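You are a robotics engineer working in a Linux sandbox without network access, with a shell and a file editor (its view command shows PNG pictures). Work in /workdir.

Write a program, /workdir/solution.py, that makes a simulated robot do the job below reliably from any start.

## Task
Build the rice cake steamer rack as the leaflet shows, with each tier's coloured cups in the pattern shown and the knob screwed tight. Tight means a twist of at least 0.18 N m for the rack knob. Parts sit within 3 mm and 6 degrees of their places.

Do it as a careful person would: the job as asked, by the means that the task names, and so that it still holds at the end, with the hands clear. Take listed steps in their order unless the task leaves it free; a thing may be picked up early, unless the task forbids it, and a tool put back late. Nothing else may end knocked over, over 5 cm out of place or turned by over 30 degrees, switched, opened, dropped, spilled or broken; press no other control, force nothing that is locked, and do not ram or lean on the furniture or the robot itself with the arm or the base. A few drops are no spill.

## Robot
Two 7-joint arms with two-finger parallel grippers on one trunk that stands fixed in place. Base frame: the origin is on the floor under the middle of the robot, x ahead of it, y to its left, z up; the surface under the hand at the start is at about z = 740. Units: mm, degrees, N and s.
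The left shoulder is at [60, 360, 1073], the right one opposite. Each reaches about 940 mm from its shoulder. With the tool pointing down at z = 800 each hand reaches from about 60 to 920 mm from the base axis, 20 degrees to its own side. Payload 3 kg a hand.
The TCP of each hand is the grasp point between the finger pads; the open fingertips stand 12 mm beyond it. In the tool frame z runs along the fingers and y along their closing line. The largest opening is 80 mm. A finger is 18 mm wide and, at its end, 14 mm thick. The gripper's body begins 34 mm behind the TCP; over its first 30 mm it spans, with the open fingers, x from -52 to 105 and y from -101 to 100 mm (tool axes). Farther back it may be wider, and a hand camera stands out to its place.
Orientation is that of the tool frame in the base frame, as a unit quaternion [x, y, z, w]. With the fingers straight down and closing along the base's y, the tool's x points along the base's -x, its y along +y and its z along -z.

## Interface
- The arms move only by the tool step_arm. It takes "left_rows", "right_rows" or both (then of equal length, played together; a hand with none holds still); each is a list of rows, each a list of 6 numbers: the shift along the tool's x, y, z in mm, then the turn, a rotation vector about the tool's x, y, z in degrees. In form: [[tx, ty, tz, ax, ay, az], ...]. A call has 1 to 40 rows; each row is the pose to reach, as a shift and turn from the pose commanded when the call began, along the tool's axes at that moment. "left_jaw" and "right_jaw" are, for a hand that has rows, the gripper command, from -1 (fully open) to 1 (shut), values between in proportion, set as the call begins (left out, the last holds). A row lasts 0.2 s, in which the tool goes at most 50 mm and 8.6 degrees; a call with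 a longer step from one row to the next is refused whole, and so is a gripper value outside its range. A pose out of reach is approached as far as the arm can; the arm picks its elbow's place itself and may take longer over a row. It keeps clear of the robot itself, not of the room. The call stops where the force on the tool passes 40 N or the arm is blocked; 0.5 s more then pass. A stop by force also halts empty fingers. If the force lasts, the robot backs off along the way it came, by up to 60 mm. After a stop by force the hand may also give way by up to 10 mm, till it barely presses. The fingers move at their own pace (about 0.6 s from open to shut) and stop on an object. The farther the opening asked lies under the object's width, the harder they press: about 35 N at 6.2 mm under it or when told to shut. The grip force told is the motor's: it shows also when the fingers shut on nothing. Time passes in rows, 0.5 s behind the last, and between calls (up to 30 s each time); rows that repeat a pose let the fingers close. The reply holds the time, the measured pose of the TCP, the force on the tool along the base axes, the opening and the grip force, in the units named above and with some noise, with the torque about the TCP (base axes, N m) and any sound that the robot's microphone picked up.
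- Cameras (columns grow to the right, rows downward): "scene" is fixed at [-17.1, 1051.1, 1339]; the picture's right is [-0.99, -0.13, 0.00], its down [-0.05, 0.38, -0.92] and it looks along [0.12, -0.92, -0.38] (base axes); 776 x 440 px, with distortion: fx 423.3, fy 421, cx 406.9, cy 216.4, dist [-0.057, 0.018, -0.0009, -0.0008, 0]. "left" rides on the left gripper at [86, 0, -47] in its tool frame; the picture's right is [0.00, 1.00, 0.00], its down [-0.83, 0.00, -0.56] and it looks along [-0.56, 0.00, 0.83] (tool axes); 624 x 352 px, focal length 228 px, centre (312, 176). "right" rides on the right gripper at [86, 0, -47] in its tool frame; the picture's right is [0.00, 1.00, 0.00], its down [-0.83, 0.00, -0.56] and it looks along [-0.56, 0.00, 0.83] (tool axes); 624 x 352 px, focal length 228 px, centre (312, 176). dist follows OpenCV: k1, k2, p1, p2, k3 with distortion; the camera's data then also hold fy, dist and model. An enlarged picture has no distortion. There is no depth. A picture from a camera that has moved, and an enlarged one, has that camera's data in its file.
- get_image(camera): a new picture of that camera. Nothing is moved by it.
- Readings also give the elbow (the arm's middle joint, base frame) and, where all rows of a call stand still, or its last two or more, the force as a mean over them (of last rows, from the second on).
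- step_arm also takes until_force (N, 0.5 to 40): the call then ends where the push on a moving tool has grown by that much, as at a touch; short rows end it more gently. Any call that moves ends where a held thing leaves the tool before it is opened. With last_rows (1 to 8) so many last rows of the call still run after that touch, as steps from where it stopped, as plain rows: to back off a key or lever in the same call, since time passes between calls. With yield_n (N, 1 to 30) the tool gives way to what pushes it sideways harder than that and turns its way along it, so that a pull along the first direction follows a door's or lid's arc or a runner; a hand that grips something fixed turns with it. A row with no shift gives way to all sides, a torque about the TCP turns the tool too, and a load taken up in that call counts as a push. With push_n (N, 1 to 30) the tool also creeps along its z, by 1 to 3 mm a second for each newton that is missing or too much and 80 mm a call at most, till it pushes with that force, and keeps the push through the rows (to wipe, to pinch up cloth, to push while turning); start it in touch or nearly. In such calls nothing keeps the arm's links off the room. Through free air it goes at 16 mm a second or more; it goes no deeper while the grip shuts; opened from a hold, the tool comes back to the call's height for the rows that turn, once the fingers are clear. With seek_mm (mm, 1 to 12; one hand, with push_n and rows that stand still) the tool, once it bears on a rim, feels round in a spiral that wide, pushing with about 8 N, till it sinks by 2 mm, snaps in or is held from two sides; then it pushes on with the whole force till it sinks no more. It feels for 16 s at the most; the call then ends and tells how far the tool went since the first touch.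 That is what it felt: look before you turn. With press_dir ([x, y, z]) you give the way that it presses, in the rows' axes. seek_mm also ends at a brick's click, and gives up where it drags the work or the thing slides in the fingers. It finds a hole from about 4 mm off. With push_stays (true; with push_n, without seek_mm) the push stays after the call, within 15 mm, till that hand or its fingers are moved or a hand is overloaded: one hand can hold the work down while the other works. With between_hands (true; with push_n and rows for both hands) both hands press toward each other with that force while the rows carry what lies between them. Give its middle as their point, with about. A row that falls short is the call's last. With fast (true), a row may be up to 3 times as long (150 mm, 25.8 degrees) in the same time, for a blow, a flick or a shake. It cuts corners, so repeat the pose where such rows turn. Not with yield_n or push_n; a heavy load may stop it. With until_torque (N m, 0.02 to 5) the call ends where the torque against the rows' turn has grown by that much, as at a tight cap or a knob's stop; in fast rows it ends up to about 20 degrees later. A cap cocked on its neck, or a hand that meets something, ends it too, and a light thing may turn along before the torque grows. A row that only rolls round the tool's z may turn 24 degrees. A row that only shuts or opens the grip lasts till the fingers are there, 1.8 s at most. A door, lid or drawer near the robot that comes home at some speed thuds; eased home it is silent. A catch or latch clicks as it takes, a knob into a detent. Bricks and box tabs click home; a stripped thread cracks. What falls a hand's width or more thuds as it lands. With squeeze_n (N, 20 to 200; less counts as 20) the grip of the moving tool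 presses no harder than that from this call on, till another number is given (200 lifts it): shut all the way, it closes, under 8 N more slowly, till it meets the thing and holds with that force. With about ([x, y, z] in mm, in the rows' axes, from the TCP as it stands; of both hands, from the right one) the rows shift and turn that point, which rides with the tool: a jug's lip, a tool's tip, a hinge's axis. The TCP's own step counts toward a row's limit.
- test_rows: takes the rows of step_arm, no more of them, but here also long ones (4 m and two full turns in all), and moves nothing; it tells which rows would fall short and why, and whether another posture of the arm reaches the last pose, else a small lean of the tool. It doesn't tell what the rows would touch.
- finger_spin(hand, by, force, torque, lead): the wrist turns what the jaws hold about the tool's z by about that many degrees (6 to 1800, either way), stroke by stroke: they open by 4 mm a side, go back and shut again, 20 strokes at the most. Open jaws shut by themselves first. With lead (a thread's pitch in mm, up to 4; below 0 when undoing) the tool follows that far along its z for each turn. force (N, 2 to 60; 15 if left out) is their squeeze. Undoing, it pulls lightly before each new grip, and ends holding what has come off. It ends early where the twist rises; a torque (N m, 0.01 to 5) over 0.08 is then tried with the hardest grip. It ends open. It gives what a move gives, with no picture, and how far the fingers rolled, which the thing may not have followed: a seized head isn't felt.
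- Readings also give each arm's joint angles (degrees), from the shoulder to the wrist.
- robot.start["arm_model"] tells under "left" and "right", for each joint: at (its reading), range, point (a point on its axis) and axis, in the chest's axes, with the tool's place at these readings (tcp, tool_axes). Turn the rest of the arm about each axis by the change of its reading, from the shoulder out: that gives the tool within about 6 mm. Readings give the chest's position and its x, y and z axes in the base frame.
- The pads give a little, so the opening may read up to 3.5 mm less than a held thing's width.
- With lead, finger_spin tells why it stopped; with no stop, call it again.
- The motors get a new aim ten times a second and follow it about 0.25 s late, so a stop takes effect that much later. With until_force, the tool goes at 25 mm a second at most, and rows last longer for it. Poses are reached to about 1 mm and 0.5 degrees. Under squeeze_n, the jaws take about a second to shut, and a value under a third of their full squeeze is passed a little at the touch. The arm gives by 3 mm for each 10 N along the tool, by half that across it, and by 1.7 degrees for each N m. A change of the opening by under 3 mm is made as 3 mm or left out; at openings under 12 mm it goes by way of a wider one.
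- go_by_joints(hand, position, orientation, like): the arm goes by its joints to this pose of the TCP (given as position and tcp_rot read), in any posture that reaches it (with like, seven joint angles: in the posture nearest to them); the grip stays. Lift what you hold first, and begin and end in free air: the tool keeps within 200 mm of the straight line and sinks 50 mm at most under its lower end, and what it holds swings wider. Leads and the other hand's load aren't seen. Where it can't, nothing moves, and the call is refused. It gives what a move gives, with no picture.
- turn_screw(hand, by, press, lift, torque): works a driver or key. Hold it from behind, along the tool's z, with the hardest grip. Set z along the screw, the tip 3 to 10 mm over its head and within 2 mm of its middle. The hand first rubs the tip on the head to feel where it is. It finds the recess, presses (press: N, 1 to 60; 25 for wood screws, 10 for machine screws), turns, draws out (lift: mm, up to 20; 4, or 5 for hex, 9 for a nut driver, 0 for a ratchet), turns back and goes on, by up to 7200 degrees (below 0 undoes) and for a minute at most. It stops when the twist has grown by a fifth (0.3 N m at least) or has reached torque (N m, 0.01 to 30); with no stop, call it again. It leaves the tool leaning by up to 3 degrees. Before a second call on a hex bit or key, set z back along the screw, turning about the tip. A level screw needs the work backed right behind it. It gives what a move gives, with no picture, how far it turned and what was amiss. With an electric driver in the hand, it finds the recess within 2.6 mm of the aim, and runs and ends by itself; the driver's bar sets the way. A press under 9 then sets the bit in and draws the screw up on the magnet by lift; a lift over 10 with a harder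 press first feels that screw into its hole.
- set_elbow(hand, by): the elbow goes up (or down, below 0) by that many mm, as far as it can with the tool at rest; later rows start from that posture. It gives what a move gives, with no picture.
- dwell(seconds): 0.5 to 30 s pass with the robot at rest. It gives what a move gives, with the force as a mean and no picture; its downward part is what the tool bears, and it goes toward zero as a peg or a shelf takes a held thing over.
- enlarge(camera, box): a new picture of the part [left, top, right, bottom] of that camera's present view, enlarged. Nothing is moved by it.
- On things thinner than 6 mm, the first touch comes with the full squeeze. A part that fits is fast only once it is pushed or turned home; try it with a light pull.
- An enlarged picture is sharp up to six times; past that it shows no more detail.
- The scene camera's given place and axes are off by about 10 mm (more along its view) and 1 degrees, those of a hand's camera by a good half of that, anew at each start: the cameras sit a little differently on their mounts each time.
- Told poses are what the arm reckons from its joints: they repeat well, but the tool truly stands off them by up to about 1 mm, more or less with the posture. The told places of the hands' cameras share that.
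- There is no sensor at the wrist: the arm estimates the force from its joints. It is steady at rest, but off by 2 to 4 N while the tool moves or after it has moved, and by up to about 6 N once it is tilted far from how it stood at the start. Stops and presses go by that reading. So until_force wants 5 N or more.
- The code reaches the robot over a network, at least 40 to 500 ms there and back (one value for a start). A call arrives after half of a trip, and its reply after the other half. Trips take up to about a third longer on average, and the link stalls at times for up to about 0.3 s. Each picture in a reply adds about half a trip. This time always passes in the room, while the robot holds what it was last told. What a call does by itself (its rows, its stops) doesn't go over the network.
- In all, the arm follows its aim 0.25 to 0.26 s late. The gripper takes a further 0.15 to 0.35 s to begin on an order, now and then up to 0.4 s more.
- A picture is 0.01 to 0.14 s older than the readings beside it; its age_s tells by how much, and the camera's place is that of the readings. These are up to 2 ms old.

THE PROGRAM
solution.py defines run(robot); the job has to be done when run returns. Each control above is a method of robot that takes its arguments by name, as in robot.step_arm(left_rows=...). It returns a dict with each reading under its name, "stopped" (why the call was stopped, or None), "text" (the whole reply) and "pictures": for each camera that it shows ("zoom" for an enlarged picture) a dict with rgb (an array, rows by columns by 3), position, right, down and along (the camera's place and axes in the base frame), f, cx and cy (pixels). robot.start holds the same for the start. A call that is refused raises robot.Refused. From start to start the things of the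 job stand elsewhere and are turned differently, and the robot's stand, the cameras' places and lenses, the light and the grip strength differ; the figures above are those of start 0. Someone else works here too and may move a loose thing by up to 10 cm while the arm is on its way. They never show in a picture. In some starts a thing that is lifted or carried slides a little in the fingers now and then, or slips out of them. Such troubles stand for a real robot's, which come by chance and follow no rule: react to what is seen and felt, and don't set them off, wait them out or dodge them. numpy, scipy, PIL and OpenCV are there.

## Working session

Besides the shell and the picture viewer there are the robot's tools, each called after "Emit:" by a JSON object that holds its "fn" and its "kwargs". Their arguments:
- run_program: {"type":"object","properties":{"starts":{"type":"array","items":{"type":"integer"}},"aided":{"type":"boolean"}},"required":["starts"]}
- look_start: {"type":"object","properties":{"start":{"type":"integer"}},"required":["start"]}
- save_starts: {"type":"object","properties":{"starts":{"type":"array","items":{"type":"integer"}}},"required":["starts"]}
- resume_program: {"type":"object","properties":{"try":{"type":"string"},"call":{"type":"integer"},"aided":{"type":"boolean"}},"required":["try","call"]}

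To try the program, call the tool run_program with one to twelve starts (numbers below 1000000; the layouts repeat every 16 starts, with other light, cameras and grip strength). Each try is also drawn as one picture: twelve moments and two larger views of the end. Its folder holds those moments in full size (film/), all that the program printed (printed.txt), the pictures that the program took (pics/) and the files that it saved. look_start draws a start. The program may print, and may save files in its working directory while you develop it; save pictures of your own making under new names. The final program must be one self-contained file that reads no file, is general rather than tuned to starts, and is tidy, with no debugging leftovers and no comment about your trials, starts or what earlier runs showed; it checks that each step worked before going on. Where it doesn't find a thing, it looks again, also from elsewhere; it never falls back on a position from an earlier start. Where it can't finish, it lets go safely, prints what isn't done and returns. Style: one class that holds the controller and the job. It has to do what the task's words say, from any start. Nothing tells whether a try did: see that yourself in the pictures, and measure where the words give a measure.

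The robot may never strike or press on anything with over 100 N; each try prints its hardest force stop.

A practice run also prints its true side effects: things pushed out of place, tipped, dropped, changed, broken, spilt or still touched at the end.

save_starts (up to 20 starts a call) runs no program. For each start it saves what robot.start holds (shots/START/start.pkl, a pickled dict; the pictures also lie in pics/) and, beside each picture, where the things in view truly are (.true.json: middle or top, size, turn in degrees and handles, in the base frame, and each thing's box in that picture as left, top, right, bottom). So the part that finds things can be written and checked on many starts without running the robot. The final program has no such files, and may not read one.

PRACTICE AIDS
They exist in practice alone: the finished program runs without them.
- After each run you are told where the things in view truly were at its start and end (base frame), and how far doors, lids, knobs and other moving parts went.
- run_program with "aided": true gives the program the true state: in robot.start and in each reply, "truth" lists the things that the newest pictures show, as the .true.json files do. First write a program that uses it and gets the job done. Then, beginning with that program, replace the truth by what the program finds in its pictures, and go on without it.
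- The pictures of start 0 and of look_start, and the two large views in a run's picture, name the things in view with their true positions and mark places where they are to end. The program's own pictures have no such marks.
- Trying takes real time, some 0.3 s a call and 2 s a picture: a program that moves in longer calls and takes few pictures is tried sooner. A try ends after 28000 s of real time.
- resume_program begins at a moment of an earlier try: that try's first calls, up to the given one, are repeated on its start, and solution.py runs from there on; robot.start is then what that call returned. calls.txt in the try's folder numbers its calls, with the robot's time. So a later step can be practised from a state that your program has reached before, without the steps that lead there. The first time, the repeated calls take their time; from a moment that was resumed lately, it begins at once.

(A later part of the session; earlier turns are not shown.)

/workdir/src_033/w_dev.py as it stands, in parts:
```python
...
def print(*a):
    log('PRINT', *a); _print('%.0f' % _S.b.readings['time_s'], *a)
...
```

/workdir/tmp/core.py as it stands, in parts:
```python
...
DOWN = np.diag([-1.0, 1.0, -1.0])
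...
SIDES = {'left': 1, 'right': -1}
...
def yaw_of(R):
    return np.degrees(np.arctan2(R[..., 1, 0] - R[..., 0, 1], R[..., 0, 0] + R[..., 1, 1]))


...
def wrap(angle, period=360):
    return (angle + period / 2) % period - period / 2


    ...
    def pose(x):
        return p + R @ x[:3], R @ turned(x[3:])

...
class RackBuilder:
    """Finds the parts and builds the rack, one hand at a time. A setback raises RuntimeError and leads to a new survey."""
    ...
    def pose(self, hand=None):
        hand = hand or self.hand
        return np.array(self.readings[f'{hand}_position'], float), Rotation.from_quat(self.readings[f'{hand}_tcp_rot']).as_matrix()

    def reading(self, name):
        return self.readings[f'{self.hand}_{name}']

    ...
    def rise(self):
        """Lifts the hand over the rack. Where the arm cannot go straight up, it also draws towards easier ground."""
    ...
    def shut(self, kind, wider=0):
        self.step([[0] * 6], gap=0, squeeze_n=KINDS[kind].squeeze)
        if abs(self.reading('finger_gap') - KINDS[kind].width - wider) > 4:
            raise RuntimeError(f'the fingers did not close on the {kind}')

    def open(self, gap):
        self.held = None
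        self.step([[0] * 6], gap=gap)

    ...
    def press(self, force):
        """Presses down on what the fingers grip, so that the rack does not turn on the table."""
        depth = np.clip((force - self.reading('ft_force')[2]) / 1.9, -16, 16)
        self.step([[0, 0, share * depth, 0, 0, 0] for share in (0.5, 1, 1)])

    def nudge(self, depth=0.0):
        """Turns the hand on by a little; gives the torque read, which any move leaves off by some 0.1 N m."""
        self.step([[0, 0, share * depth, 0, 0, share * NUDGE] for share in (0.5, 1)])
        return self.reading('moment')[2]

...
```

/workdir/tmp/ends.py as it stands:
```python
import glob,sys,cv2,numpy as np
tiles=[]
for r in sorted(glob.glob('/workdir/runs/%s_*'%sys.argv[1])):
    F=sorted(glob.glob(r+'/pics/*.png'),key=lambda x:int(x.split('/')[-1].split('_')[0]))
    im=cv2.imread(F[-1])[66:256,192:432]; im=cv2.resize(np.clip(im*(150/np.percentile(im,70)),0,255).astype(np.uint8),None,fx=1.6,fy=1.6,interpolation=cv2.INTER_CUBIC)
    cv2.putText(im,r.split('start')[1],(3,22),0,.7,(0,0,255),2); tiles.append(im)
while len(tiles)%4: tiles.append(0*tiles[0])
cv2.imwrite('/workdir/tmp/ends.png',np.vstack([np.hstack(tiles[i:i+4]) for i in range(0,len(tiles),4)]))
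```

Emit:
{"fn": "run_program", "kwargs": {"starts": [3208,3225,3242,3259,3276,3293,3310,3327,3352,3369,3386,3403], "aided": false}}

```text
start 3208: the program ran to its end; ended at 945 s after 510 calls; force stops 0; side effects: none; picture: runs/035_start3208/film.png
truly, at the start (base frame, mm): steamer rack base middle [616.0, 49.0, 800.0], turned -86.0 degrees; pink cake cup middle [454.0, 329.0, 762.0], turned 99.0 degrees; green cake cup middle [506.0, 409.0, 762.0], turned -41.0 degrees; pink cake cup middle [675.0, 413.0, 762.0], turned -90.0 degrees; green cake cup middle [834.0, 363.0, 754.0], turned 35.0 degrees; pink cake cup middle [391.0, 232.0, 762.0], turned 12.0 degrees; green cake cup middle [689.0, 256.0, 762.0], turned 115.0 degrees; yellow cake cup middle [495.0, 231.0, 762.0], turned -108.0 degrees; yellow cake cup middle [844.0, 454.0, 754.0], turned 7.0 degrees; purple cake cup middle [700.0, 520.0, 754.0], turned -100.0 degrees; yellow cake cup middle [596.0, 210.0, 762.0], turned 72.0 degrees; yellow cake cup middle [373.0, 332.0, 758.0], turned 139.0 degrees; purple cake cup middle [592.0, 413.0, 762.0], turned -90.0 degrees; spacer tube middle [396.0, 143.0, 766.0], turned -119.0 degrees; steamer rack tier middle [590.0, -165.0, 767.0], turned 0.0 degrees; rack knob middle [427.0, -173.0, 763.0], turned 96.0 degrees
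truly, at the end (base frame, mm): steamer rack base middle [617.0, 48.0, 800.0], turned -93.0 degrees; pink cake cup middle [565.0, 83.0, 770.0], turned 117.0 degrees; green cake cup middle [672.0, 13.0, 770.0], turned -104.0 degrees; pink cake cup middle [614.0, -18.0, 770.0], turned -173.0 degrees; green cake cup middle [621.0, 113.0, 770.0], turned 43.0 degrees; pink cake cup middle [675.0, 77.0, 770.0], turned -31.0 degrees; green cake cup middle [561.0, 19.0, 770.0], turned 163.0 degrees; yellow cake cup middle [672.0, 13.0, 826.0], turned -129.0 degrees; yellow cake cup middle [619.0, 111.0, 826.0], turned -25.0 degrees; purple cake cup middle [563.0, 17.0, 826.0], turned -122.0 degrees; yellow cake cup middle [615.0, -16.0, 826.0], turned 51.0 degrees; yellow cake cup middle [563.0, 81.0, 826.0], turned 10.0 degrees; purple cake cup middle [673.0, 77.0, 826.0], turned -142.0 degrees; spacer tube middle [618.0, 48.0, 782.0], turned -120.0 degrees; steamer rack tier middle [617.0, 48.0, 827.0], turned 28.0 degrees; rack knob middle [617.0, 48.0, 861.0], turned 82.0 degrees
The knob takes 0.47 N m.
The rack is built.

start 3225: the program ran to its end; ended at 1017 s after 574 calls; force stops 0; side effects: none; picture: runs/035_start3225/film.png
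truly, at the start (base frame, mm): steamer rack base middle [586.0, -166.0, 800.0], turned -90.0 degrees; pink cake cup middle [541.0, 22.0, 762.0], turned 162.0 degrees; green cake cup middle [390.0, 8.0, 762.0], turned 19.0 degrees; pink cake cup middle [795.0, 116.0, 754.0], turned 46.0 degrees; green cake cup middle [508.0, 102.0, 762.0], turned -134.0 degrees; pink cake cup middle [620.0, 318.0, 754.0], turned -154.0 degrees; green cake cup middle [824.0, 208.0, 754.0], turned 53.0 degrees; yellow cake cup middle [698.0, 60.0, 762.0], turned 65.0 degrees; yellow cake cup middle [674.0, 215.0, 762.0], turned -128.0 degrees; purple cake cup middle [487.0, 184.0, 762.0], turned -137.0 degrees; yellow cake cup middle [623.0, -4.0, 759.0], turned -172.0 degrees; yellow cake cup middle [401.0, 228.0, 762.0], turned 94.0 degrees; purple cake cup middle [591.0, 213.0, 762.0], turned -90.0 degrees; spacer tube middle [709.0, -242.0, 766.0], turned -7.0 degrees; steamer rack tier middle [605.0, -425.0, 767.0], turned -72.0 degrees; rack knob middle [393.0, -469.0, 763.0], turned 138.0 degrees
truly, at the end (base frame, mm): steamer rack base middle [589.0, -165.0, 800.0], turned -99.0 degrees; pink cake cup middle [538.0, -123.0, 770.0], turned -165.0 degrees; green cake cup middle [639.0, -206.0, 770.0], turned 30.0 degrees; pink cake cup middle [649.0, -141.0, 770.0], turned 1.0 degrees; green cake cup middle [528.0, -188.0, 770.0], turned 67.0 degrees; pink cake cup middle [579.0, -230.0, 770.0], turned 125.0 degrees; green cake cup middle [599.0, -100.0, 770.0], turned 53.0 degrees; yellow cake cup middle [581.0, -227.0, 826.0], turned 87.0 degrees; yellow cake cup middle [598.0, -103.0, 826.0], turned -147.0 degrees; purple cake cup middle [649.0, -141.0, 826.0],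 turned -175.0 degrees; yellow cake cup middle [538.0, -127.0, 826.0], turned -170.0 degrees; yellow cake cup middle [640.0, -205.0, 826.0], turned 75.0 degrees; purple cake cup middle [530.0, -188.0, 826.0], turned 142.0 degrees; steamer rack tier middle [589.0, -165.0, 827.0], turned -39.0 degrees; rack knob middle [589.0, -165.0, 861.0], turned -174.0 degrees; white cake box inner wall middle [408.0, 610.0, 741.0], turned to -0.0 degrees (shut 90.0, open 0.0)
truly, parts that move: white cake box inner wall turns from 90 (shut) to 0 (open) degrees: -0 at the start, -0 to -0 on the way, -0 at the end
Setback: the cup did not go home
The knob takes 0.45 N m.
The rack is built.

start 3242: the program ran to its end; ended at 1084 s after 586 calls; force stops 0; side effects: none; picture: runs/035_start3242/film.png
truly, at the start (base frame, mm): steamer rack base middle [583.0, 44.0, 800.0], turned -82.0 degrees; pink cake cup middle [652.0, 462.0, 759.0], turned 92.0 degrees; green cake cup middle [353.0, 210.0, 759.0], turned 64.0 degrees; pink cake cup middle [687.0, 386.0, 762.0], turned 8.0 degrees; green cake cup middle [428.0, 292.0, 762.0], turned -49.0 degrees; pink cake cup middle [451.0, 414.0, 762.0], turned -98.0 degrees; green cake cup middle [660.0, 226.0, 762.0], turned -147.0 degrees; yellow cake cup middle [481.0, 201.0, 762.0], turned 112.0 degrees; yellow cake cup middle [721.0, 511.0, 754.0], turned 95.0 degrees; purple cake cup middle [489.0, 519.0, 754.0], turned -21.0 degrees; yellow cake cup middle [572.0, 258.0, 762.0], turned -93.0 degrees; yellow cake cup middle [355.0, 396.0, 759.0], turned 80.0 degrees; purple cake cup middle [571.0, 408.0, 762.0], turned -90.0 degrees; spacer tube middle [381.0, -45.0, 766.0], turned 66.0 degrees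; steamer rack tier middle [622.0, -247.0, 767.0], turned -88.0 degrees; wide white board middle [529.0, 325.0, 744.0], turned -90.0 degrees
truly, at the end (base frame, mm): steamer rack base middle [583.0, 43.0, 800.0], turned -89.0 degrees; pink cake cup middle [527.0, 74.0, 770.0], turned 164.0 degrees; green cake cup middle [527.0, 9.0, 770.0], turned -119.0 degrees; pink cake cup middle [638.0, 75.0, 770.0], turned -61.0 degrees; green cake cup middle [639.0, 11.0, 770.0], turned -48.0 degrees; pink cake cup middle [585.0, -22.0, 770.0], turned -177.0 degrees; green cake cup middle [581.0, 106.0, 770.0], turned -157.0 degrees; yellow cake cup middle [640.0, 11.0, 826.0], turned -27.0 degrees; yellow cake cup middle [583.0, 106.0, 826.0], turned 56.0 degrees; purple cake cup middle [529.0, 10.0, 826.0], turned -21.0 degrees; yellow cake cup middle [583.0, -22.0, 826.0], turned -113.0 degrees; yellow cake cup middle [527.0, 73.0, 826.0], turned -61.0 degrees; purple cake cup middle [638.0, 74.0, 826.0], turned -139.0 degrees; spacer tube middle [583.0, 43.0, 782.0], turned 85.0 degrees; steamer rack tier middle [583.0, 43.0, 827.0], turned -90.0 degrees; rack knob middle [583.0, 43.0, 861.0], turned -1.0 degrees
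truly, parts that move: white cake box right front ear turns from 90 (shut) to 0 (open) degrees: -0 at the start, -0 to -0 on the way, -0 at the end; white cake box right back ear turns from 90 (shut) to 0 (open) degrees: 0 at the start, 0 to 0 on the way, 0 at the end
Setback: the fingers did not close on the cup
The knob takes 0.42 N m.
The rack is built.

start 3259: the program ran to its end; ended at 918 s after 553 calls; force stops 0; side effects: none; picture: runs/035_start3259/film.png
truly, at the start (base frame, mm): steamer rack base middle [513.0, 69.0, 800.0], turned -86.0 degrees; pink cake cup middle [496.0, 336.0, 762.0], turned -37.0 degrees; green cake cup middle [305.0, 527.0, 754.0], turned 18.0 degrees; pink cake cup middle [585.0, 466.0, 759.0], turned -47.0 degrees; green cake cup middle [408.0, 330.0, 762.0], turned -90.0 degrees; pink cake cup middle [294.0, 213.0, 762.0], turned 158.0 degrees; green cake cup middle [612.0, 219.0, 762.0], turned 88.0 degrees; yellow cake cup middle [419.0, 252.0, 762.0], turned 115.0 degrees; yellow cake cup middle [414.0, 523.0, 754.0], turned -176.0 degrees; purple cake cup middle [355.0, 416.0, 762.0], turned -137.0 degrees; yellow cake cup middle [601.0, 360.0, 762.0], turned -94.0 degrees; yellow cake cup middle [537.0, 245.0, 762.0], turned -110.0 degrees; purple cake cup middle [491.0, 413.0, 762.0], turned -90.0 degrees; spacer tube middle [299.0, -147.0, 774.0], turned 88.0 degrees; steamer rack tier middle [487.0, -272.0, 767.0], turned 18.0 degrees; rack knob middle [329.0, -281.0, 763.0], turned -94.0 degrees
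truly, at the end (base frame, mm): steamer rack base middle [515.0, 69.0, 800.0], turned -88.0 degrees; green cake cup middle [513.0, 134.0, 770.0], turned 30.0 degrees; pink cake cup middle [459.0, 100.0, 770.0], turned 3.0 degrees; yellow cake cup middle [460.0, 99.0, 826.0], turned 87.0 degrees; yellow cake cup middle [517.0, 6.0, 826.0], turned 96.0 degrees; purple cake cup middle [462.0, 34.0, 826.0], turned 55.0 degrees; yellow cake cup middle [514.0, 133.0, 826.0], turned -114.0 degrees; yellow cake cup middle [572.0, 39.0, 826.0], turned -118.0 degrees; purple cake cup middle [571.0, 102.0, 826.0], turned -138.0 degrees; steamer rack tier middle [516.0, 69.0, 827.0], turned 32.0 degrees; rack knob middle [515.0, 69.0, 861.0], turned -44.0 degrees; white cake box right front ear middle [361.0, 700.0, 741.0], turned to -0.0 degrees (shut 90.0, open 0.0); white cake box right side middle [468.0, 700.0, 741.0], turned to -0.0 degrees (shut 90.0, open 0.0); folded orange t-shirt middle [605.0, -524.0, 771.0], turned -89.0 degrees; folded grey t-shirt middle [615.0, -520.0, 750.0], turned -91.0 degrees; white cake box right back ear middle [573.0, 700.0, 741.0], turned to 0.0 degrees (shut 90.0, open 0.0)
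truly, parts that move: white cake box right front ear turns from 90 (shut) to 0 (open) degrees: -0 at the start, -0 to -0 on the way, -0 at the end; white cake box right side turns from 90 (shut) to 0 (open) degrees: -0 at the start, -0 to -0 on the way, -0 at the end; white cake box right back ear turns from 90 (shut) to 0 (open) degrees: 0 at the start, 0 to 0 on the way, 0 at the end
Setback: the fingers did not close on the cup
The knob takes 0.48 N m.
The rack is built.

start 3276: the program ran to its end; ended at 985 s after 569 calls; force stops 0; side effects: none; picture: runs/035_start3276/film.png
truly, at the start (base frame, mm): steamer rack base middle [518.0, 59.0, 800.0], turned -90.0 degrees; pink cake cup middle [542.0, 392.0, 762.0], turned -95.0 degrees; green cake cup middle [331.0, 219.0, 762.0], turned 115.0 degrees; pink cake cup middle [400.0, 532.0, 754.0], turned 175.0 degrees; green cake cup middle [277.0, 368.0, 762.0], turned 88.0 degrees; pink cake cup middle [568.0, 309.0, 762.0], turned 52.0 degrees; green cake cup middle [578.0, 218.0, 762.0], turned 25.0 degrees; yellow cake cup middle [766.0, 418.0, 754.0], turned 82.0 degrees; yellow cake cup middle [670.0, 504.0, 754.0], turned -159.0 degrees; purple cake cup middle [315.0, 444.0, 762.0], turned -5.0 degrees; yellow cake cup middle [478.0, 205.0, 762.0], turned -55.0 degrees; yellow cake cup middle [255.0, 439.0, 759.0], turned 83.0 degrees; purple cake cup middle [472.0, 406.0, 762.0], turned -91.0 degrees; steamer rack tier middle [543.0, -232.0, 767.0], turned 178.0 degrees; rack knob middle [332.0, -52.0, 755.0], turned -71.0 degrees; steamer leaflet middle [767.0, 86.0, 873.0], turned -92.0 degrees
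truly, at the end (base frame, mm): steamer rack base middle [517.0, 60.0, 800.0], turned -90.0 degrees; pink cake cup middle [517.0, -4.0, 770.0], turned -175.0 degrees; green cake cup middle [462.0, 27.0, 770.0], turned -35.0 degrees; pink cake cup middle [462.0, 91.0, 770.0], turned 145.0 degrees; green cake cup middle [516.0, 124.0, 770.0], turned -69.0 degrees; pink cake cup middle [572.0, 91.0, 770.0], turned -7.0 degrees; green cake cup middle [572.0, 27.0, 770.0], turned 25.0 degrees; yellow cake cup middle [516.0, 123.0, 826.0], turned 74.0 degrees; yellow cake cup middle [519.0, -4.0, 826.0], turned 123.0 degrees; purple cake cup middle [464.0, 26.0, 826.0], turned -23.0 degrees; yellow cake cup middle [574.0, 31.0, 826.0], turned -134.0 degrees; yellow cake cup middle [461.0, 91.0, 826.0], turned -38.0 degrees; purple cake cup middle [571.0, 94.0, 826.0], turned -138.0 degrees; spacer tube middle [516.0, 59.0, 782.0], turned 75.0 degrees; steamer rack tier middle [517.0, 60.0, 827.0], turned -148.0 degrees; rack knob middle [517.0, 60.0, 861.0], turned -90.0 degrees
truly, parts that move: white cake box right front ear turns from 90 (shut) to 0 (open) degrees: -0 at the start, -0 to -0 on the way, -0 at the end; white cake box right lid wing turns from 90 (shut) to 0 (open) degrees: 0 at the start, 0 to 0 on the way, 0 at the end
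Setback: the spacer slipped out of the fingers
The knob takes 0.37 N m.
The rack is built.

start 3293: the program ran to its end; ended at 921 s after 538 calls; force stops 0; side effects: none; picture: runs/035_start3293/film.png
truly, at the start (base frame, mm): steamer rack base middle [529.0, 12.0, 800.0], turned -97.0 degrees; pink cake cup middle [810.0, 390.0, 754.0], turned -115.0 degrees; green cake cup middle [445.0, 535.0, 754.0], turned -3.0 degrees; pink cake cup middle [611.0, 287.0, 762.0], turned 89.0 degrees; green cake cup middle [578.0, 540.0, 754.0], turned 91.0 degrees; pink cake cup middle [401.0, 450.0, 762.0], turned -17.0 degrees; green cake cup middle [617.0, 208.0, 762.0], turned 127.0 degrees; yellow cake cup middle [414.0, 209.0, 762.0], turned 57.0 degrees; yellow cake cup middle [719.0, 403.0, 754.0], turned 165.0 degrees; purple cake cup middle [326.0, 236.0, 759.0], turned 151.0 degrees; yellow cake cup middle [442.0, 289.0, 762.0], turned 106.0 degrees; yellow cake cup middle [310.0, 460.0, 754.0], turned -124.0 degrees; purple cake cup middle [542.0, 413.0, 762.0], turned -90.0 degrees; spacer tube middle [297.0, -303.0, 750.0], turned -89.0 degrees; steamer rack tier middle [618.0, -285.0, 767.0], turned -176.0 degrees; rack knob middle [354.0, -12.0, 755.0], turned -109.0 degrees
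truly, at the end (base frame, mm): steamer rack base middle [531.0, 12.0, 800.0], turned -97.0 degrees; pink cake cup middle [523.0, -52.0, 770.0], turned 159.0 degrees; green cake cup middle [473.0, -13.0, 770.0], turned 56.0 degrees; pink cake cup middle [590.0, 37.0, 770.0], turned 21.0 degrees; green cake cup middle [583.0, -28.0, 770.0], turned 53.0 degrees; pink cake cup middle [478.0, 52.0, 770.0], turned 27.0 degrees; green cake cup middle [539.0, 75.0, 770.0], turned 130.0 degrees; yellow cake cup middle [523.0, -51.0, 826.0], turned 19.0 degrees; yellow cake cup middle [540.0, 74.0, 826.0], turned 107.0 degrees; purple cake cup middle [591.0, 36.0, 826.0], turned 47.0 degrees; yellow cake cup middle [581.0, -28.0, 826.0], turned 88.0 degrees; yellow cake cup middle [482.0, 51.0, 826.0], turned 30.0 degrees; purple cake cup middle [473.0, -13.0, 826.0], turned -88.0 degrees; spacer tube middle [531.0, 12.0, 782.0], turned -73.0 degrees; steamer rack tier middle [531.0, 12.0, 827.0], turned -158.0 degrees; rack knob middle [531.0, 12.0, 861.0], turned 163.0 degrees
The knob takes 0.37 N m.
The rack is built.

start 3310: the program ran to its end; ended at 1089 s after 564 calls; force stops 0; side effects: none; picture: runs/035_start3310/film.png
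truly, at the start (base frame, mm): steamer rack base middle [531.0, -109.0, 800.0], turned -95.0 degrees; pink cake cup middle [577.0, 60.0, 762.0], turned 28.0 degrees; green cake cup middle [387.0, 98.0, 762.0], turned -69.0 degrees; pink cake cup middle [411.0, 356.0, 754.0], turned 165.0 degrees; green cake cup middle [336.0, 298.0, 762.0], turned 94.0 degrees; pink cake cup middle [652.0, 142.0, 762.0], turned -50.0 degrees; green cake cup middle [796.0, 201.0, 754.0], turned -81.0 degrees; yellow cake cup middle [467.0, 61.0, 762.0], turned 19.0 degrees; yellow cake cup middle [644.0, 258.0, 762.0], turned -141.0 degrees; purple cake cup middle [324.0, 192.0, 759.0], turned 16.0 degrees; yellow cake cup middle [422.0, 195.0, 762.0], turned 153.0 degrees; yellow cake cup middle [672.0, 384.0, 754.0], turned -108.0 degrees; purple cake cup middle [541.0, 263.0, 762.0], turned -90.0 degrees; spacer tube middle [676.0, -196.0, 766.0], turned 135.0 degrees; steamer rack tier middle [402.0, -489.0, 766.0], turned -88.0 degrees; rack knob middle [337.0, -154.0, 755.0], turned -90.0 degrees
truly, at the end (base frame, mm): steamer rack base middle [535.0, -107.0, 800.0], turned -104.0 degrees; pink cake cup middle [521.0, -170.0, 770.0], turned -26.0 degrees; green cake cup middle [474.0, -124.0, 770.0], turned -13.0 degrees; pink cake cup middle [489.0, -61.0, 770.0], turned 48.0 degrees; green cake cup middle [583.0, -153.0, 770.0], turned -93.0 degrees; yellow cake cup middle [520.0, -168.0, 826.0], turned -55.0 degrees; yellow cake cup middle [551.0, -46.0, 826.0], turned -174.0 degrees; purple cake cup middle [475.0, -124.0, 826.0], turned -139.0 degrees; yellow cake cup middle [580.0, -152.0, 826.0], turned 130.0 degrees; yellow cake cup middle [490.0, -62.0, 826.0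], turned 148.0 degrees; purple cake cup middle [598.0, -90.0, 826.0], turned -115.0 degrees; steamer rack tier middle [535.0, -107.0, 827.0], turned -45.0 degrees; rack knob middle [535.0, -107.0, 861.0], turned -86.0 degrees; white cake box right front ear middle [411.0, 550.0, 741.0], turned to -0.0 degrees (shut 90.0, open 0.0); white cake box wall top middle [385.0, 660.0, 741.0], turned to -0.0 degrees (shut 90.0, open 0.0); white cake box front wall middle [412.0, 660.0, 741.0], turned to -0.0 degrees (shut 90.0, open 0.0)
truly, parts that move: white cake box right front ear turns from 90 (shut) to 0 (open) degrees: -0 at the start, -0 to -0 on the way, -0 at the end; white cake box wall top turns from 90 (shut) to 0 (open) degrees: -0 at the start, -0 to -0 on the way, -0 at the end; white cake box front wall turns from 90 (shut) to 0 (open) degrees: -0 at the start, -0 to -0 on the way, -0 at the end
The knob takes 0.42 N m.
The rack is built.

start 3327: the program ran to its end; ended at 889 s after 561 calls; force stops 0; side effects: none; picture: runs/035_start3327/film.png
truly, at the start (base frame, mm): steamer rack base middle [513.0, 82.0, 800.0], turned -102.0 degrees; pink cake cup middle [476.0, 336.0, 762.0], turned -87.0 degrees; green cake cup middle [266.0, 266.0, 754.0], turned 168.0 degrees; pink cake cup middle [733.0, 504.0, 754.0], turned -102.0 degrees; green cake cup middle [408.0, 380.0, 762.0], turned -90.0 degrees; pink cake cup middle [466.0, 586.0, 754.0], turned 116.0 degrees; green cake cup middle [644.0, 571.0, 754.0], turned -51.0 degrees; yellow cake cup middle [592.0, 418.0, 762.0], turned -81.0 degrees; yellow cake cup middle [687.0, 395.0, 754.0], turned 160.0 degrees; purple cake cup middle [340.0, 580.0, 754.0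], turned -93.0 degrees; yellow cake cup middle [500.0, 258.0, 762.0], turned -54.0 degrees; yellow cake cup middle [315.0, 426.0, 762.0], turned -177.0 degrees; purple cake cup middle [491.0, 463.0, 762.0], turned -90.0 degrees; spacer tube middle [323.0, 59.0, 766.0], turned 180.0 degrees; steamer rack tier middle [502.0, -188.0, 767.0], turned -82.0 degrees; wide white board middle [450.0, 380.0, 744.0], turned -90.0 degrees
truly, at the end (base frame, mm): steamer rack base middle [551.0, 147.0, 800.0], turned -103.0 degrees; green cake cup middle [489.0, 130.0, 770.0], turned 26.0 degrees; green cake cup middle [564.0, 211.0, 770.0], turned -113.0 degrees; pink cake cup middle [503.0, 192.0, 770.0], turned 134.0 degrees; yellow cake cup middle [535.0, 86.0, 826.0], turned -164.0 degrees; yellow cake cup middle [595.0, 104.0, 826.0], turned 127.0 degrees; purple cake cup middle [488.0, 130.0, 826.0], turned -124.0 degrees; yellow cake cup middle [503.0, 191.0, 826.0], turned -97.0 degrees; yellow cake cup middle [564.0, 210.0, 826.0], turned 99.0 degrees; purple cake cup middle [610.0, 167.0, 826.0], turned -163.0 degrees; steamer rack tier middle [550.0, 147.0, 827.0], turned -43.0 degrees; rack knob middle [551.0, 147.0, 861.0], turned 172.0 degrees; folded orange t-shirt middle [605.0, -474.0, 771.0], turned -89.0 degrees; wide white board middle [450.0, 380.0, 744.0], turned -90.0 degrees; white cake box right front ear middle [361.0, 750.0, 741.0], turned to -0.0 degrees (shut 90.0, open 0.0); white cake box right side middle [468.0, 750.0, 741.0], turned to -0.0 degrees (shut 90.0, open 0.0)
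truly, parts that move: white cake box right back ear turns from 90 (shut) to 0 (open) degrees: 0 at the start, 0 to 0 on the way, 0 at the end; white cake box right lid wing turns from 90 (shut) to 0 (open) degrees: 0 at the start, 0 to 0 on the way, 0 at the end; white cake box right side turns from 90 (shut) to 0 (open) degrees: -0 at the start, -0 to -0 on the way, -0 at the end; white cake box right front ear turns from 90 (shut) to 0 (open) degrees: -0 at the start, -0 to -0 on the way, -0 at the end
Setback: the base is not in sight
The knob takes 0.47 N m.
The rack is built.

start 3352: the program ran to its end; ended at 803 s after 485 calls; force stops 0; side effects: none; picture: runs/035_start3352/film.png
truly, at the start (base frame, mm): steamer rack base middle [616.0, 49.0, 800.0], turned -86.0 degrees; pink cake cup middle [454.0, 329.0, 762.0], turned 99.0 degrees; green cake cup middle [506.0, 409.0, 762.0], turned -41.0 degrees; pink cake cup middle [675.0, 413.0, 762.0], turned -90.0 degrees; green cake cup middle [834.0, 363.0, 754.0], turned 35.0 degrees; pink cake cup middle [391.0, 232.0, 762.0], turned 12.0 degrees; green cake cup middle [689.0, 256.0, 762.0], turned 115.0 degrees; yellow cake cup middle [495.0, 231.0, 762.0], turned -108.0 degrees; yellow cake cup middle [844.0, 454.0, 754.0], turned 7.0 degrees; purple cake cup middle [700.0, 520.0, 754.0], turned -100.0 degrees; yellow cake cup middle [596.0, 210.0, 762.0], turned 72.0 degrees; yellow cake cup middle [373.0, 332.0, 758.0], turned 139.0 degrees; purple cake cup middle [592.0, 413.0, 762.0], turned -90.0 degrees; spacer tube middle [396.0, 143.0, 766.0], turned -119.0 degrees; steamer rack tier middle [590.0, -165.0, 767.0], turned 0.0 degrees; rack knob middle [427.0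, -173.0, 763.0], turned 96.0 degrees
truly, at the end (base frame, mm): steamer rack base middle [618.0, 49.0, 800.0], turned -88.0 degrees; pink cake cup middle [562.0, 80.0, 770.0], turned 120.0 degrees; green cake cup middle [675.0, 18.0, 770.0], turned -101.0 degrees; pink cake cup middle [673.0, 83.0, 770.0], turned -161.0 degrees; green cake cup middle [617.0, 114.0, 770.0], turned 46.0 degrees; pink cake cup middle [620.0, -15.0, 770.0], turned -37.0 degrees; green cake cup middle [562.0, 16.0, 770.0], turned 166.0 degrees; yellow cake cup middle [673.0, 17.0, 826.0], turned -128.0 degrees; yellow cake cup middle [618.0, 111.0, 826.0], turned -44.0 degrees; purple cake cup middle [562.0, 17.0, 826.0], turned -132.0 degrees; yellow cake cup middle [619.0, -15.0, 826.0], turned 51.0 degrees; yellow cake cup middle [564.0, 82.0, 826.0], turned -3.0 degrees; purple cake cup middle [674.0, 81.0, 826.0], turned -140.0 degrees; spacer tube middle [618.0, 49.0, 782.0], turned -115.0 degrees; steamer rack tier middle [618.0, 49.0, 827.0], turned 30.0 degrees; rack knob middle [618.0, 49.0, 861.0], turned 90.0 degrees
The knob takes 0.23 N m.
The rack is built.

start 3369: the program ran to its end; ended at 1013 s after 537 calls; force stops 0; side effects: none; picture: runs/035_start3369/film.png
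truly, at the start (base frame, mm): steamer rack base middle [586.0, -167.0, 800.0], turned -90.0 degrees; pink cake cup middle [541.0, 22.0, 762.0], turned 162.0 degrees; green cake cup middle [390.0, 8.0, 762.0], turned 19.0 degrees; pink cake cup middle [795.0, 116.0, 754.0], turned 46.0 degrees; green cake cup middle [508.0, 102.0, 762.0], turned -134.0 degrees; pink cake cup middle [621.0, 318.0, 754.0], turned -154.0 degrees; green cake cup middle [824.0, 208.0, 754.0], turned 53.0 degrees; yellow cake cup middle [698.0, 60.0, 762.0], turned 65.0 degrees; yellow cake cup middle [674.0, 215.0, 762.0], turned -128.0 degrees; purple cake cup middle [487.0, 184.0, 762.0], turned -137.0 degrees; yellow cake cup middle [623.0, -4.0, 759.0], turned -172.0 degrees; yellow cake cup middle [401.0, 228.0, 762.0], turned 94.0 degrees; purple cake cup middle [591.0, 213.0, 762.0], turned -90.0 degrees; spacer tube middle [709.0, -242.0, 766.0], turned -7.0 degrees; steamer rack tier middle [605.0, -425.0, 767.0], turned -72.0 degrees; rack knob middle [392.0, -470.0, 763.0], turned 138.0 degrees
truly, at the end (base frame, mm): steamer rack base middle [590.0, -168.0, 800.0], turned -92.0 degrees; pink cake cup middle [589.0, -232.0, 770.0], turned 110.0 degrees; green cake cup middle [534.0, -199.0, 770.0], turned 96.0 degrees; pink cake cup middle [534.0, -134.0, 770.0], turned 64.0 degrees; pink cake cup middle [645.0, -138.0, 770.0], turned 135.0 degrees; green cake cup middle [592.0, -104.0, 770.0], turned 61.0 degrees; yellow cake cup middle [590.0, -233.0, 826.0], turned 94.0 degrees; yellow cake cup middle [590.0, -105.0, 826.0], turned -140.0 degrees; purple cake cup middle [647.0, -138.0, 826.0], turned -178.0 degrees; yellow cake cup middle [534.0, -137.0, 826.0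], turned -161.0 degrees; yellow cake cup middle [646.0, -201.0, 826.0], turned 24.0 degrees; purple cake cup middle [536.0, -199.0, 826.0], turned -130.0 degrees; steamer rack tier middle [590.0, -169.0, 827.0], turned -31.0 degrees; rack knob middle [590.0, -168.0, 861.0], turned -176.0 degrees; white cake box inner wall middle [408.0, 610.0, 741.0], turned to -0.0 degrees (shut 90.0, open 0.0); white cake box wall top middle [435.0, 610.0, 741.0], turned to -0.0 degrees (shut 90.0, open 0.0)
truly, parts that move: white cake box inner wall turns from 90 (shut) to 0 (open) degrees: -0 at the start, -0 to -0 on the way, -0 at the end; white cake box wall top turns from 90 (shut) to 0 (open) degrees: -0 at the start, -0 to -0 on the way, -0 at the end
The knob takes 0.37 N m.
The rack is built.

start 3386: the program ran to its end; ended at 891 s after 508 calls; force stops 0; side effects: none; picture: runs/035_start3386/film.png
truly, at the start (base frame, mm): steamer rack base middle [583.0, 44.0, 800.0], turned -82.0 degrees; pink cake cup middle [652.0, 462.0, 759.0], turned 92.0 degrees; green cake cup middle [353.0, 210.0, 759.0], turned 64.0 degrees; pink cake cup middle [687.0, 387.0, 762.0], turned 8.0 degrees; green cake cup middle [428.0, 292.0, 762.0], turned -49.0 degrees; pink cake cup middle [451.0, 414.0, 762.0], turned -98.0 degrees; green cake cup middle [660.0, 227.0, 762.0], turned -147.0 degrees; yellow cake cup middle [481.0, 201.0, 762.0], turned 112.0 degrees; yellow cake cup middle [720.0, 512.0, 754.0], turned 95.0 degrees; purple cake cup middle [489.0, 519.0, 754.0], turned -21.0 degrees; yellow cake cup middle [572.0, 258.0, 762.0], turned -93.0 degrees; yellow cake cup middle [355.0, 396.0, 759.0], turned 80.0 degrees; purple cake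 cup middle [571.0, 408.0, 762.0], turned -90.0 degrees; spacer tube middle [381.0, -45.0, 766.0], turned 66.0 degrees; steamer rack tier middle [622.0, -247.0, 767.0], turned -88.0 degrees; wide white board middle [529.0, 325.0, 744.0], turned -90.0 degrees
truly, at the end (base frame, mm): steamer rack base middle [584.0, 45.0, 800.0], turned -90.0 degrees; pink cake cup middle [529.0, 78.0, 770.0], turned 73.0 degrees; green cake cup middle [585.0, 111.0, 770.0], turned 162.0 degrees; pink cake cup middle [584.0, -19.0, 770.0], turned -73.0 degrees; green cake cup middle [529.0, 14.0, 770.0], turned 1.0 degrees; pink cake cup middle [640.0, 76.0, 770.0], turned -168.0 degrees; green cake cup middle [639.0, 13.0, 770.0], turned -147.0 degrees; yellow cake cup middle [640.0, 13.0, 826.0], turned -28.0 degrees; yellow cake cup middle [585.0, 110.0, 826.0], turned 54.0 degrees; purple cake cup middle [641.0, 75.0, 826.0], turned -83.0 degrees; yellow cake cup middle [584.0, -19.0, 826.0], turned -104.0 degrees; yellow cake cup middle [531.0, 79.0, 826.0], turned -70.0 degrees; purple cake cup middle [529.0, 14.0, 826.0], turned -80.0 degrees; steamer rack tier middle [584.0, 46.0, 827.0], turned -91.0 degrees; rack knob middle [584.0, 45.0, 861.0], turned 0.0 degrees; white cake box right front ear middle [461.0, 700.0, 741.0], turned to -0.0 degrees (shut 90.0, open 0.0)
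truly, parts that move: white cake box right front ear turns from 90 (shut) to 0 (open) degrees: -0 at the start, -0 to -0 on the way, -0 at the end; white cake box right back ear turns from 90 (shut) to 0 (open) degrees: 0 at the start, 0 to 0 on the way, 0 at the end
The knob takes 0.32 N m.
The rack is built.

start 3403: the program ran to its end; ended at 856 s after 544 calls; force stops 0; side effects: none; picture: runs/035_start3403/film.png
truly, at the start (base frame, mm): steamer rack base middle [513.0, 69.0, 800.0], turned -86.0 degrees; pink cake cup middle [496.0, 336.0, 762.0], turned -37.0 degrees; green cake cup middle [305.0, 527.0, 754.0], turned 18.0 degrees; pink cake cup middle [585.0, 466.0, 759.0], turned -47.0 degrees; green cake cup middle [408.0, 330.0, 762.0], turned -90.0 degrees; pink cake cup middle [294.0, 213.0, 762.0], turned 158.0 degrees; green cake cup middle [612.0, 219.0, 762.0], turned 88.0 degrees; yellow cake cup middle [419.0, 252.0, 762.0], turned 115.0 degrees; yellow cake cup middle [414.0, 523.0, 754.0], turned -176.0 degrees; purple cake cup middle [355.0, 416.0, 762.0], turned -137.0 degrees; yellow cake cup middle [601.0, 360.0, 762.0], turned -94.0 degrees; yellow cake cup middle [537.0, 245.0, 762.0], turned -110.0 degrees; purple cake cup middle [491.0, 413.0, 762.0], turned -90.0 degrees; spacer tube middle [299.0, -147.0, 774.0], turned 88.0 degrees; steamer rack tier middle [487.0, -272.0, 767.0], turned 18.0 degrees; rack knob middle [329.0, -281.0, 763.0], turned -94.0 degrees
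truly, at the end (base frame, mm): steamer rack base middle [512.0, 69.0, 800.0], turned -91.0 degrees; green cake cup middle [456.0, 38.0, 770.0], turned -51.0 degrees; pink cake cup middle [458.0, 102.0, 770.0], turned 32.0 degrees; green cake cup middle [568.0, 36.0, 770.0], turned 57.0 degrees; yellow cake cup middle [511.0, 6.0, 826.0], turned 64.0 degrees; yellow cake cup middle [458.0, 102.0, 826.0], turned 73.0 degrees; purple cake cup middle [456.0, 39.0, 826.0], turned 133.0 degrees; yellow cake cup middle [514.0, 133.0, 826.0], turned -124.0 degrees; yellow cake cup middle [567.0, 37.0, 826.0], turned -120.0 degrees; purple cake cup middle [568.0, 100.0, 826.0], turned -141.0 degrees; steamer rack tier middle [512.0, 69.0, 827.0], turned 29.0 degrees; rack knob middle [512.0, 69.0, 861.0], turned -99.0 degrees; white cake box right front ear middle [361.0, 700.0, 741.0], turned to -0.0 degrees (shut 90.0, open 0.0); white cake box right side middle [468.0, 700.0, 741.0], turned to -0.0 degrees (shut 90.0, open 0.0); folded orange t-shirt middle [605.0, -524.0, 771.0], turned -89.0 degrees; folded grey t-shirt middle [615.0, -520.0, 750.0], turned -91.0 degrees
truly, parts that move: white cake box right front ear turns from 90 (shut) to 0 (open) degrees: -0 at the start, -0 to -0 on the way, -0 at the end; white cake box right side turns from 90 (shut) to 0 (open) degrees: -0 at the start, -0 to -0 on the way, -0 at the end
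Setback: no green cup is in sight and in reach
The knob takes 0.45 N m.
The rack is built.
```

```bash
cd /workdir && python tmp/ends.py 035; ls runs/035_start3352; tail -45 runs/035_start3352/calls.txt | cut -c1-260; cat src/w_knob.py; cat mk.sh; ls src tmp | head -100
```

```text
calls.txt
film
film.png
pics
printed.txt
solution.py
441 726.7 s step_arm
442 728.7 s step_arm
443 730.6 s step_arm
444 733.6 s step_arm
445 735.4 s step_arm
446 736.6 s step_arm
447 742.0 s step_arm
448 743.9 s step_arm
449 746.1 s step_arm
450 749.1 s step_arm
451 750.1 s step_arm
452 751.9 s step_arm
453 753.1 s step_arm
454 758.2 s step_arm
455 760.1 s step_arm
456 762.1 s step_arm
457 765.2 s step_arm
458 766.2 s step_arm
459 767.9 s step_arm
460 769.1 s step_arm
461 770.9 s step_arm
462 772.9 s step_arm
463 774.9 s step_arm
464 776.1 s step_arm
465 777.1 s step_arm
466 778.1 s step_arm
467 779.1 s step_arm
468 780.8 s step_arm
469 782.0 s step_arm
470 783.0 s step_arm
471 784.2 s step_arm
472 785.2 s step_arm
473 786.2 s step_arm
474 787.2 s step_arm
475 788.3 s step_arm
476 789.3 s step_arm
477 790.3 s step_arm
478 791.5 s step_arm
479 792.5 s step_arm
480 793.9 s step_arm
481 795.5 s step_arm
482 795.6 s get_image
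483 798.6 s step_arm
484 798.7 s get_image
485 802.6 s step_arm

def run(robot):
    pics = {h: robot.get_image(camera=h)['pictures'][h] for h in SIDES}
    robot.start = {**robot.dwell(seconds=0.5), 'pictures': pics}
    b = RackBuilder(robot); b.knob.filled = True
    def truth():
        T = robot.get_image(camera=b.hand)['truth'] + robot.get_image(camera='scene')['truth']
        return {k: next(((np.array(t['centre']), t['yaw']) for t in T if k in t['name'] and 'yaw' in t), None) for k in ('rack knob', 'rack base')}
    t = truth(); c = t['rack knob'][0]
    b.hand = min(SIDES, key=lambda h: abs(reach(h, c, DOWN) - 480))
    p = np.r_[c[:2], 755 + 113 + 11 - 3.5]
    R = rz(middle_yaw(b.hand, heading(c - SHOULDERS[b.hand])) + 120) @ DOWN
    b.travel(p, R, gap=48); b.settle(*b.lifted(p, R), 1.0); b.touch(p, R); b.settle(p, R)
    f = lambda a: 'mean %.3f sd %.3f | ' % (np.mean(a), np.std(a)) + ' '.join('%.2f' % x for x in a)
    show = lambda: {k: v and v[1] for k, v in truth().items()}
    idle = [b.nudge() for _ in range(24)]; print(b.hand, 'idle', f(idle), show())
    for force in (11, 3, 22):
        b.roll(b.twist() - 120, 22); b.settle(p, R, 0.5); b.shut('knob'); b.press(force)
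        out, slip, z0 = [], 0.0, b.pose()[0][2]
        for _ in range(20):
            h = b.pose()[0][2]; out.append(b.nudge(slip) - np.mean(idle)); slip = h - b.pose()[0][2]
        print('press', force, 'grip', b.reading('gripper_force'), 'gap', b.reading('finger_gap'), 'Fz', b.reading('ft_force')[2], 'dz %.1f' % (b.pose()[0][2] - z0), f(out))
        b.press(0); b.open(48); print(show())
    b.rise()
#!/bin/bash
cd /workdir
cat src/a_geometry.py src/b_vision.py src/c_builder.py > tmp/core.py
cat tmp/core.py "$@" > solution.py
python -c "import ast;ast.parse(open('solution.py').read())" && wc solution.py
src:
a_geometry.py
b_vision.py
c_builder.py
w_d1.py
w_d2.py
w_d3.py
w_dev.py
w_drop.py
w_knob.py
w_stop.py

tmp:
a.png
b.png
b_new.py
b_old.py
ba.py
ba2.py
c0.txt
c1.py
c1.txt
c2.py
c3.py
cache_016_start34_0.pkl
cache_016_start35_0.pkl
cache_016_start36_71.pkl
cache_016_start38_0.pkl
cache_016_start38_50.pkl
cache_016_start38_60.pkl
cache_016_start38_72.pkl
cache_016_start38_82.pkl
cache_016_start39_0.pkl
cache_016_start40_0.pkl
cache_016_start45_0.pkl
cache_016_start45_38.pkl
cache_016_start45_60.pkl
cache_016_start45_81.pkl
cache_016_start47_38.pkl
cache_019_start36_0.pkl
cache_019_start38_0.pkl
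cache_019_start38_23.pkl
cache_019_start39_0.pkl
cache_019_start45_0.pkl
cache_019_start49_0.pkl
cache_019_start53_0.pkl
cache_020_start50_0.pkl
cache_020_start51_0.pkl
cache_020_start54_0.pkl
cache_020_start55_0.pkl
cache_020_start57_0.pkl
cache_020_start61_0.pkl
cache_020_start62_0.pkl
cache_022_start217_0.pkl
cache_022_start234_0.pkl
cache_022_start403_0.pkl
cache_022_start422_0.pkl
cache_024_start1042_0.pkl
cache_024_start1076_0.pkl
cache_024_start1144_50.pkl
cache_024_start1179_0.pkl
cache_024_start1179_50.pkl
cache_024_start1179_62.pkl
cache_025_start1025_0.pkl
cache_025_start1025_49.pkl
cache_025_start1025_69.pkl
cache_025_start1025_82.pkl
cache_025_start1025_93.pkl
cache_025_start1093_16.pkl
cache_025_start1093_68.pkl
cache_025_start1093_80.pkl
cache_025_start1093_90.pkl
cache_025_start1144_50.pkl
cache_025_start1144_62.pkl
cache_025_start1144_72.pkl
cache_025_start1144_82.pkl
cal2.py
cal3.py
cal4.py
cnt.py
col.py
core.py
cov.pkl
cov.py
cov2.py
cov3.py
crop.py
data.py
ends.png
ends.py
gp.py
grid.py
h1.py
h2.py
h3.py
h4.py
he0.npy
k1.py
k2.py
k3.py
```

View /workdir/tmp/ends.png

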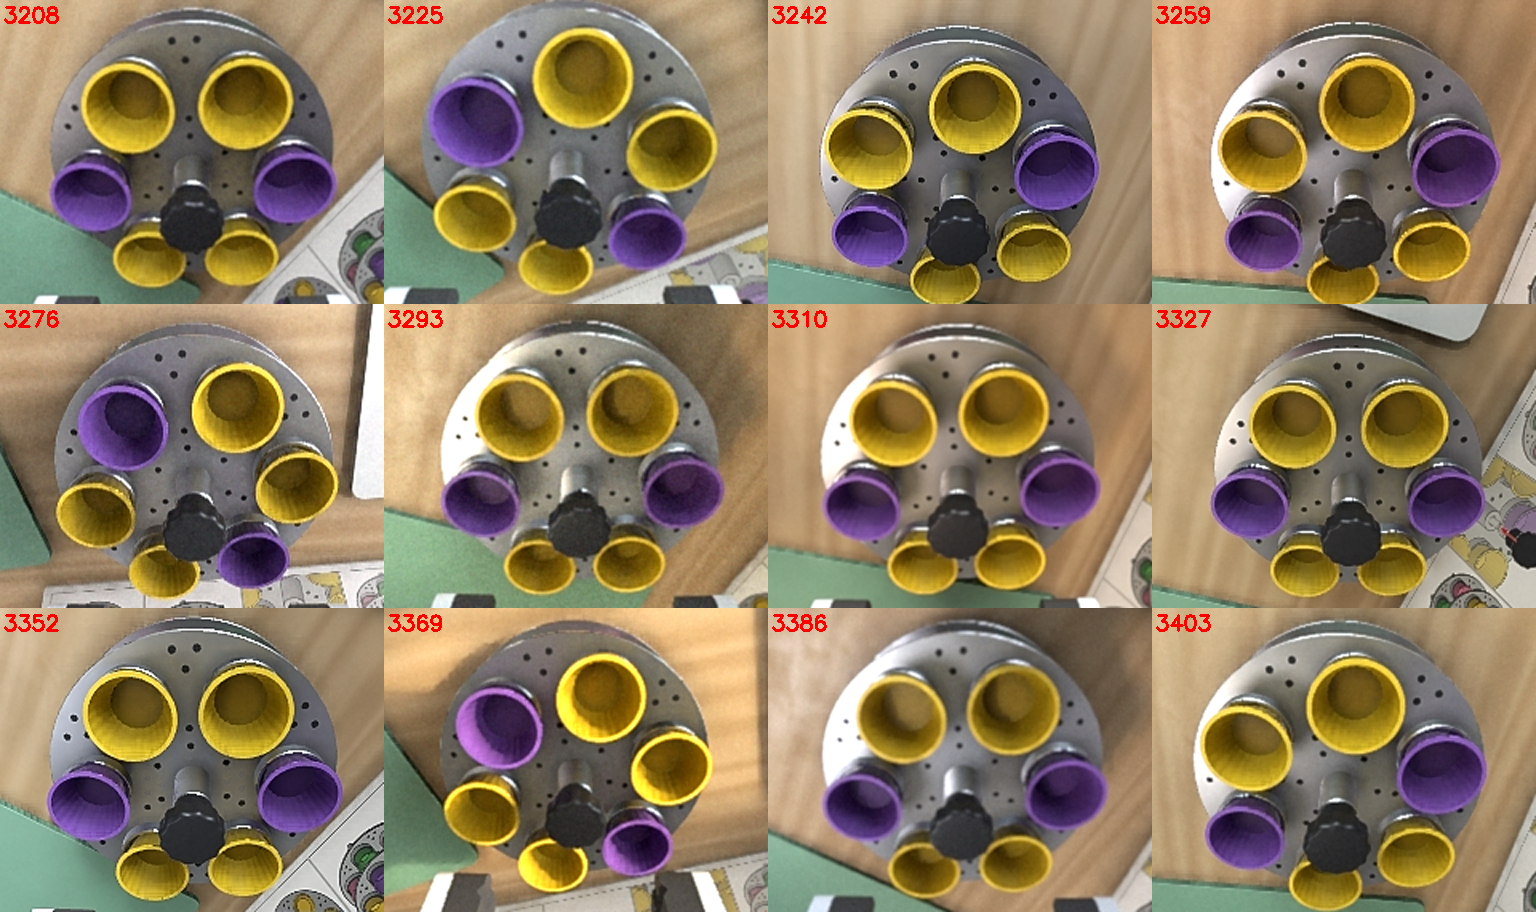

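```bash
cd /workdir && cat > src/w_knob2.py <<'EOF'

def run(robot):
    start = robot.start
    pics = {h: robot.get_image(camera=h)['pictures'][h] for h in SIDES}
    robot.start = {**robot.dwell(seconds=0.5), 'pictures': pics}
    b = RackBuilder(robot); b.knob.filled = True
    b.hand = min(SIDES, key=lambda h: b.pose(h)[0][2])
    def truth():
        T = robot.get_image(camera=b.hand)['truth'] + robot.get_image(camera='scene')['truth']
        return [next((t['yaw'] for t in T if k in t['name'] and 'yaw' in t), np.nan) for k in ('rack knob', 'rack base')]
    def show(tag):
        k, s = truth()
        print('%-8s gap %.1f grip %.0f Fz %.1f z %.1f yaw %.1f Mz %.2f | knob %.1f base %.1f rel %.1f' % (tag, b.reading('finger_gap'), b.reading('gripper_force'),
              b.reading('ft_force')[2], b.pose()[0][2], yaw_of(b.pose()[1] @ DOWN), b.reading('moment')[2], k, s, wrap(k - s)))
    show('start')
    b.shut('knob'); show('shut')
    b.press(11); show('press')
    slip = 0.0
    for n in range(16):
        h = b.pose()[0][2]; b.nudge(slip); slip = h - b.pose()[0][2]; show('nudge %d' % (n + 1))
    b.press(0); b.open(48); show('open')
    idle = [b.nudge() for _ in range(20)]; print('idle %.3f sd %.3f' % (np.mean(idle), np.std(idle)))
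    b.rise()
EOF
./mk.sh src/w_knob2.py
```

```text
 1533  9712 77371 solution.py
```

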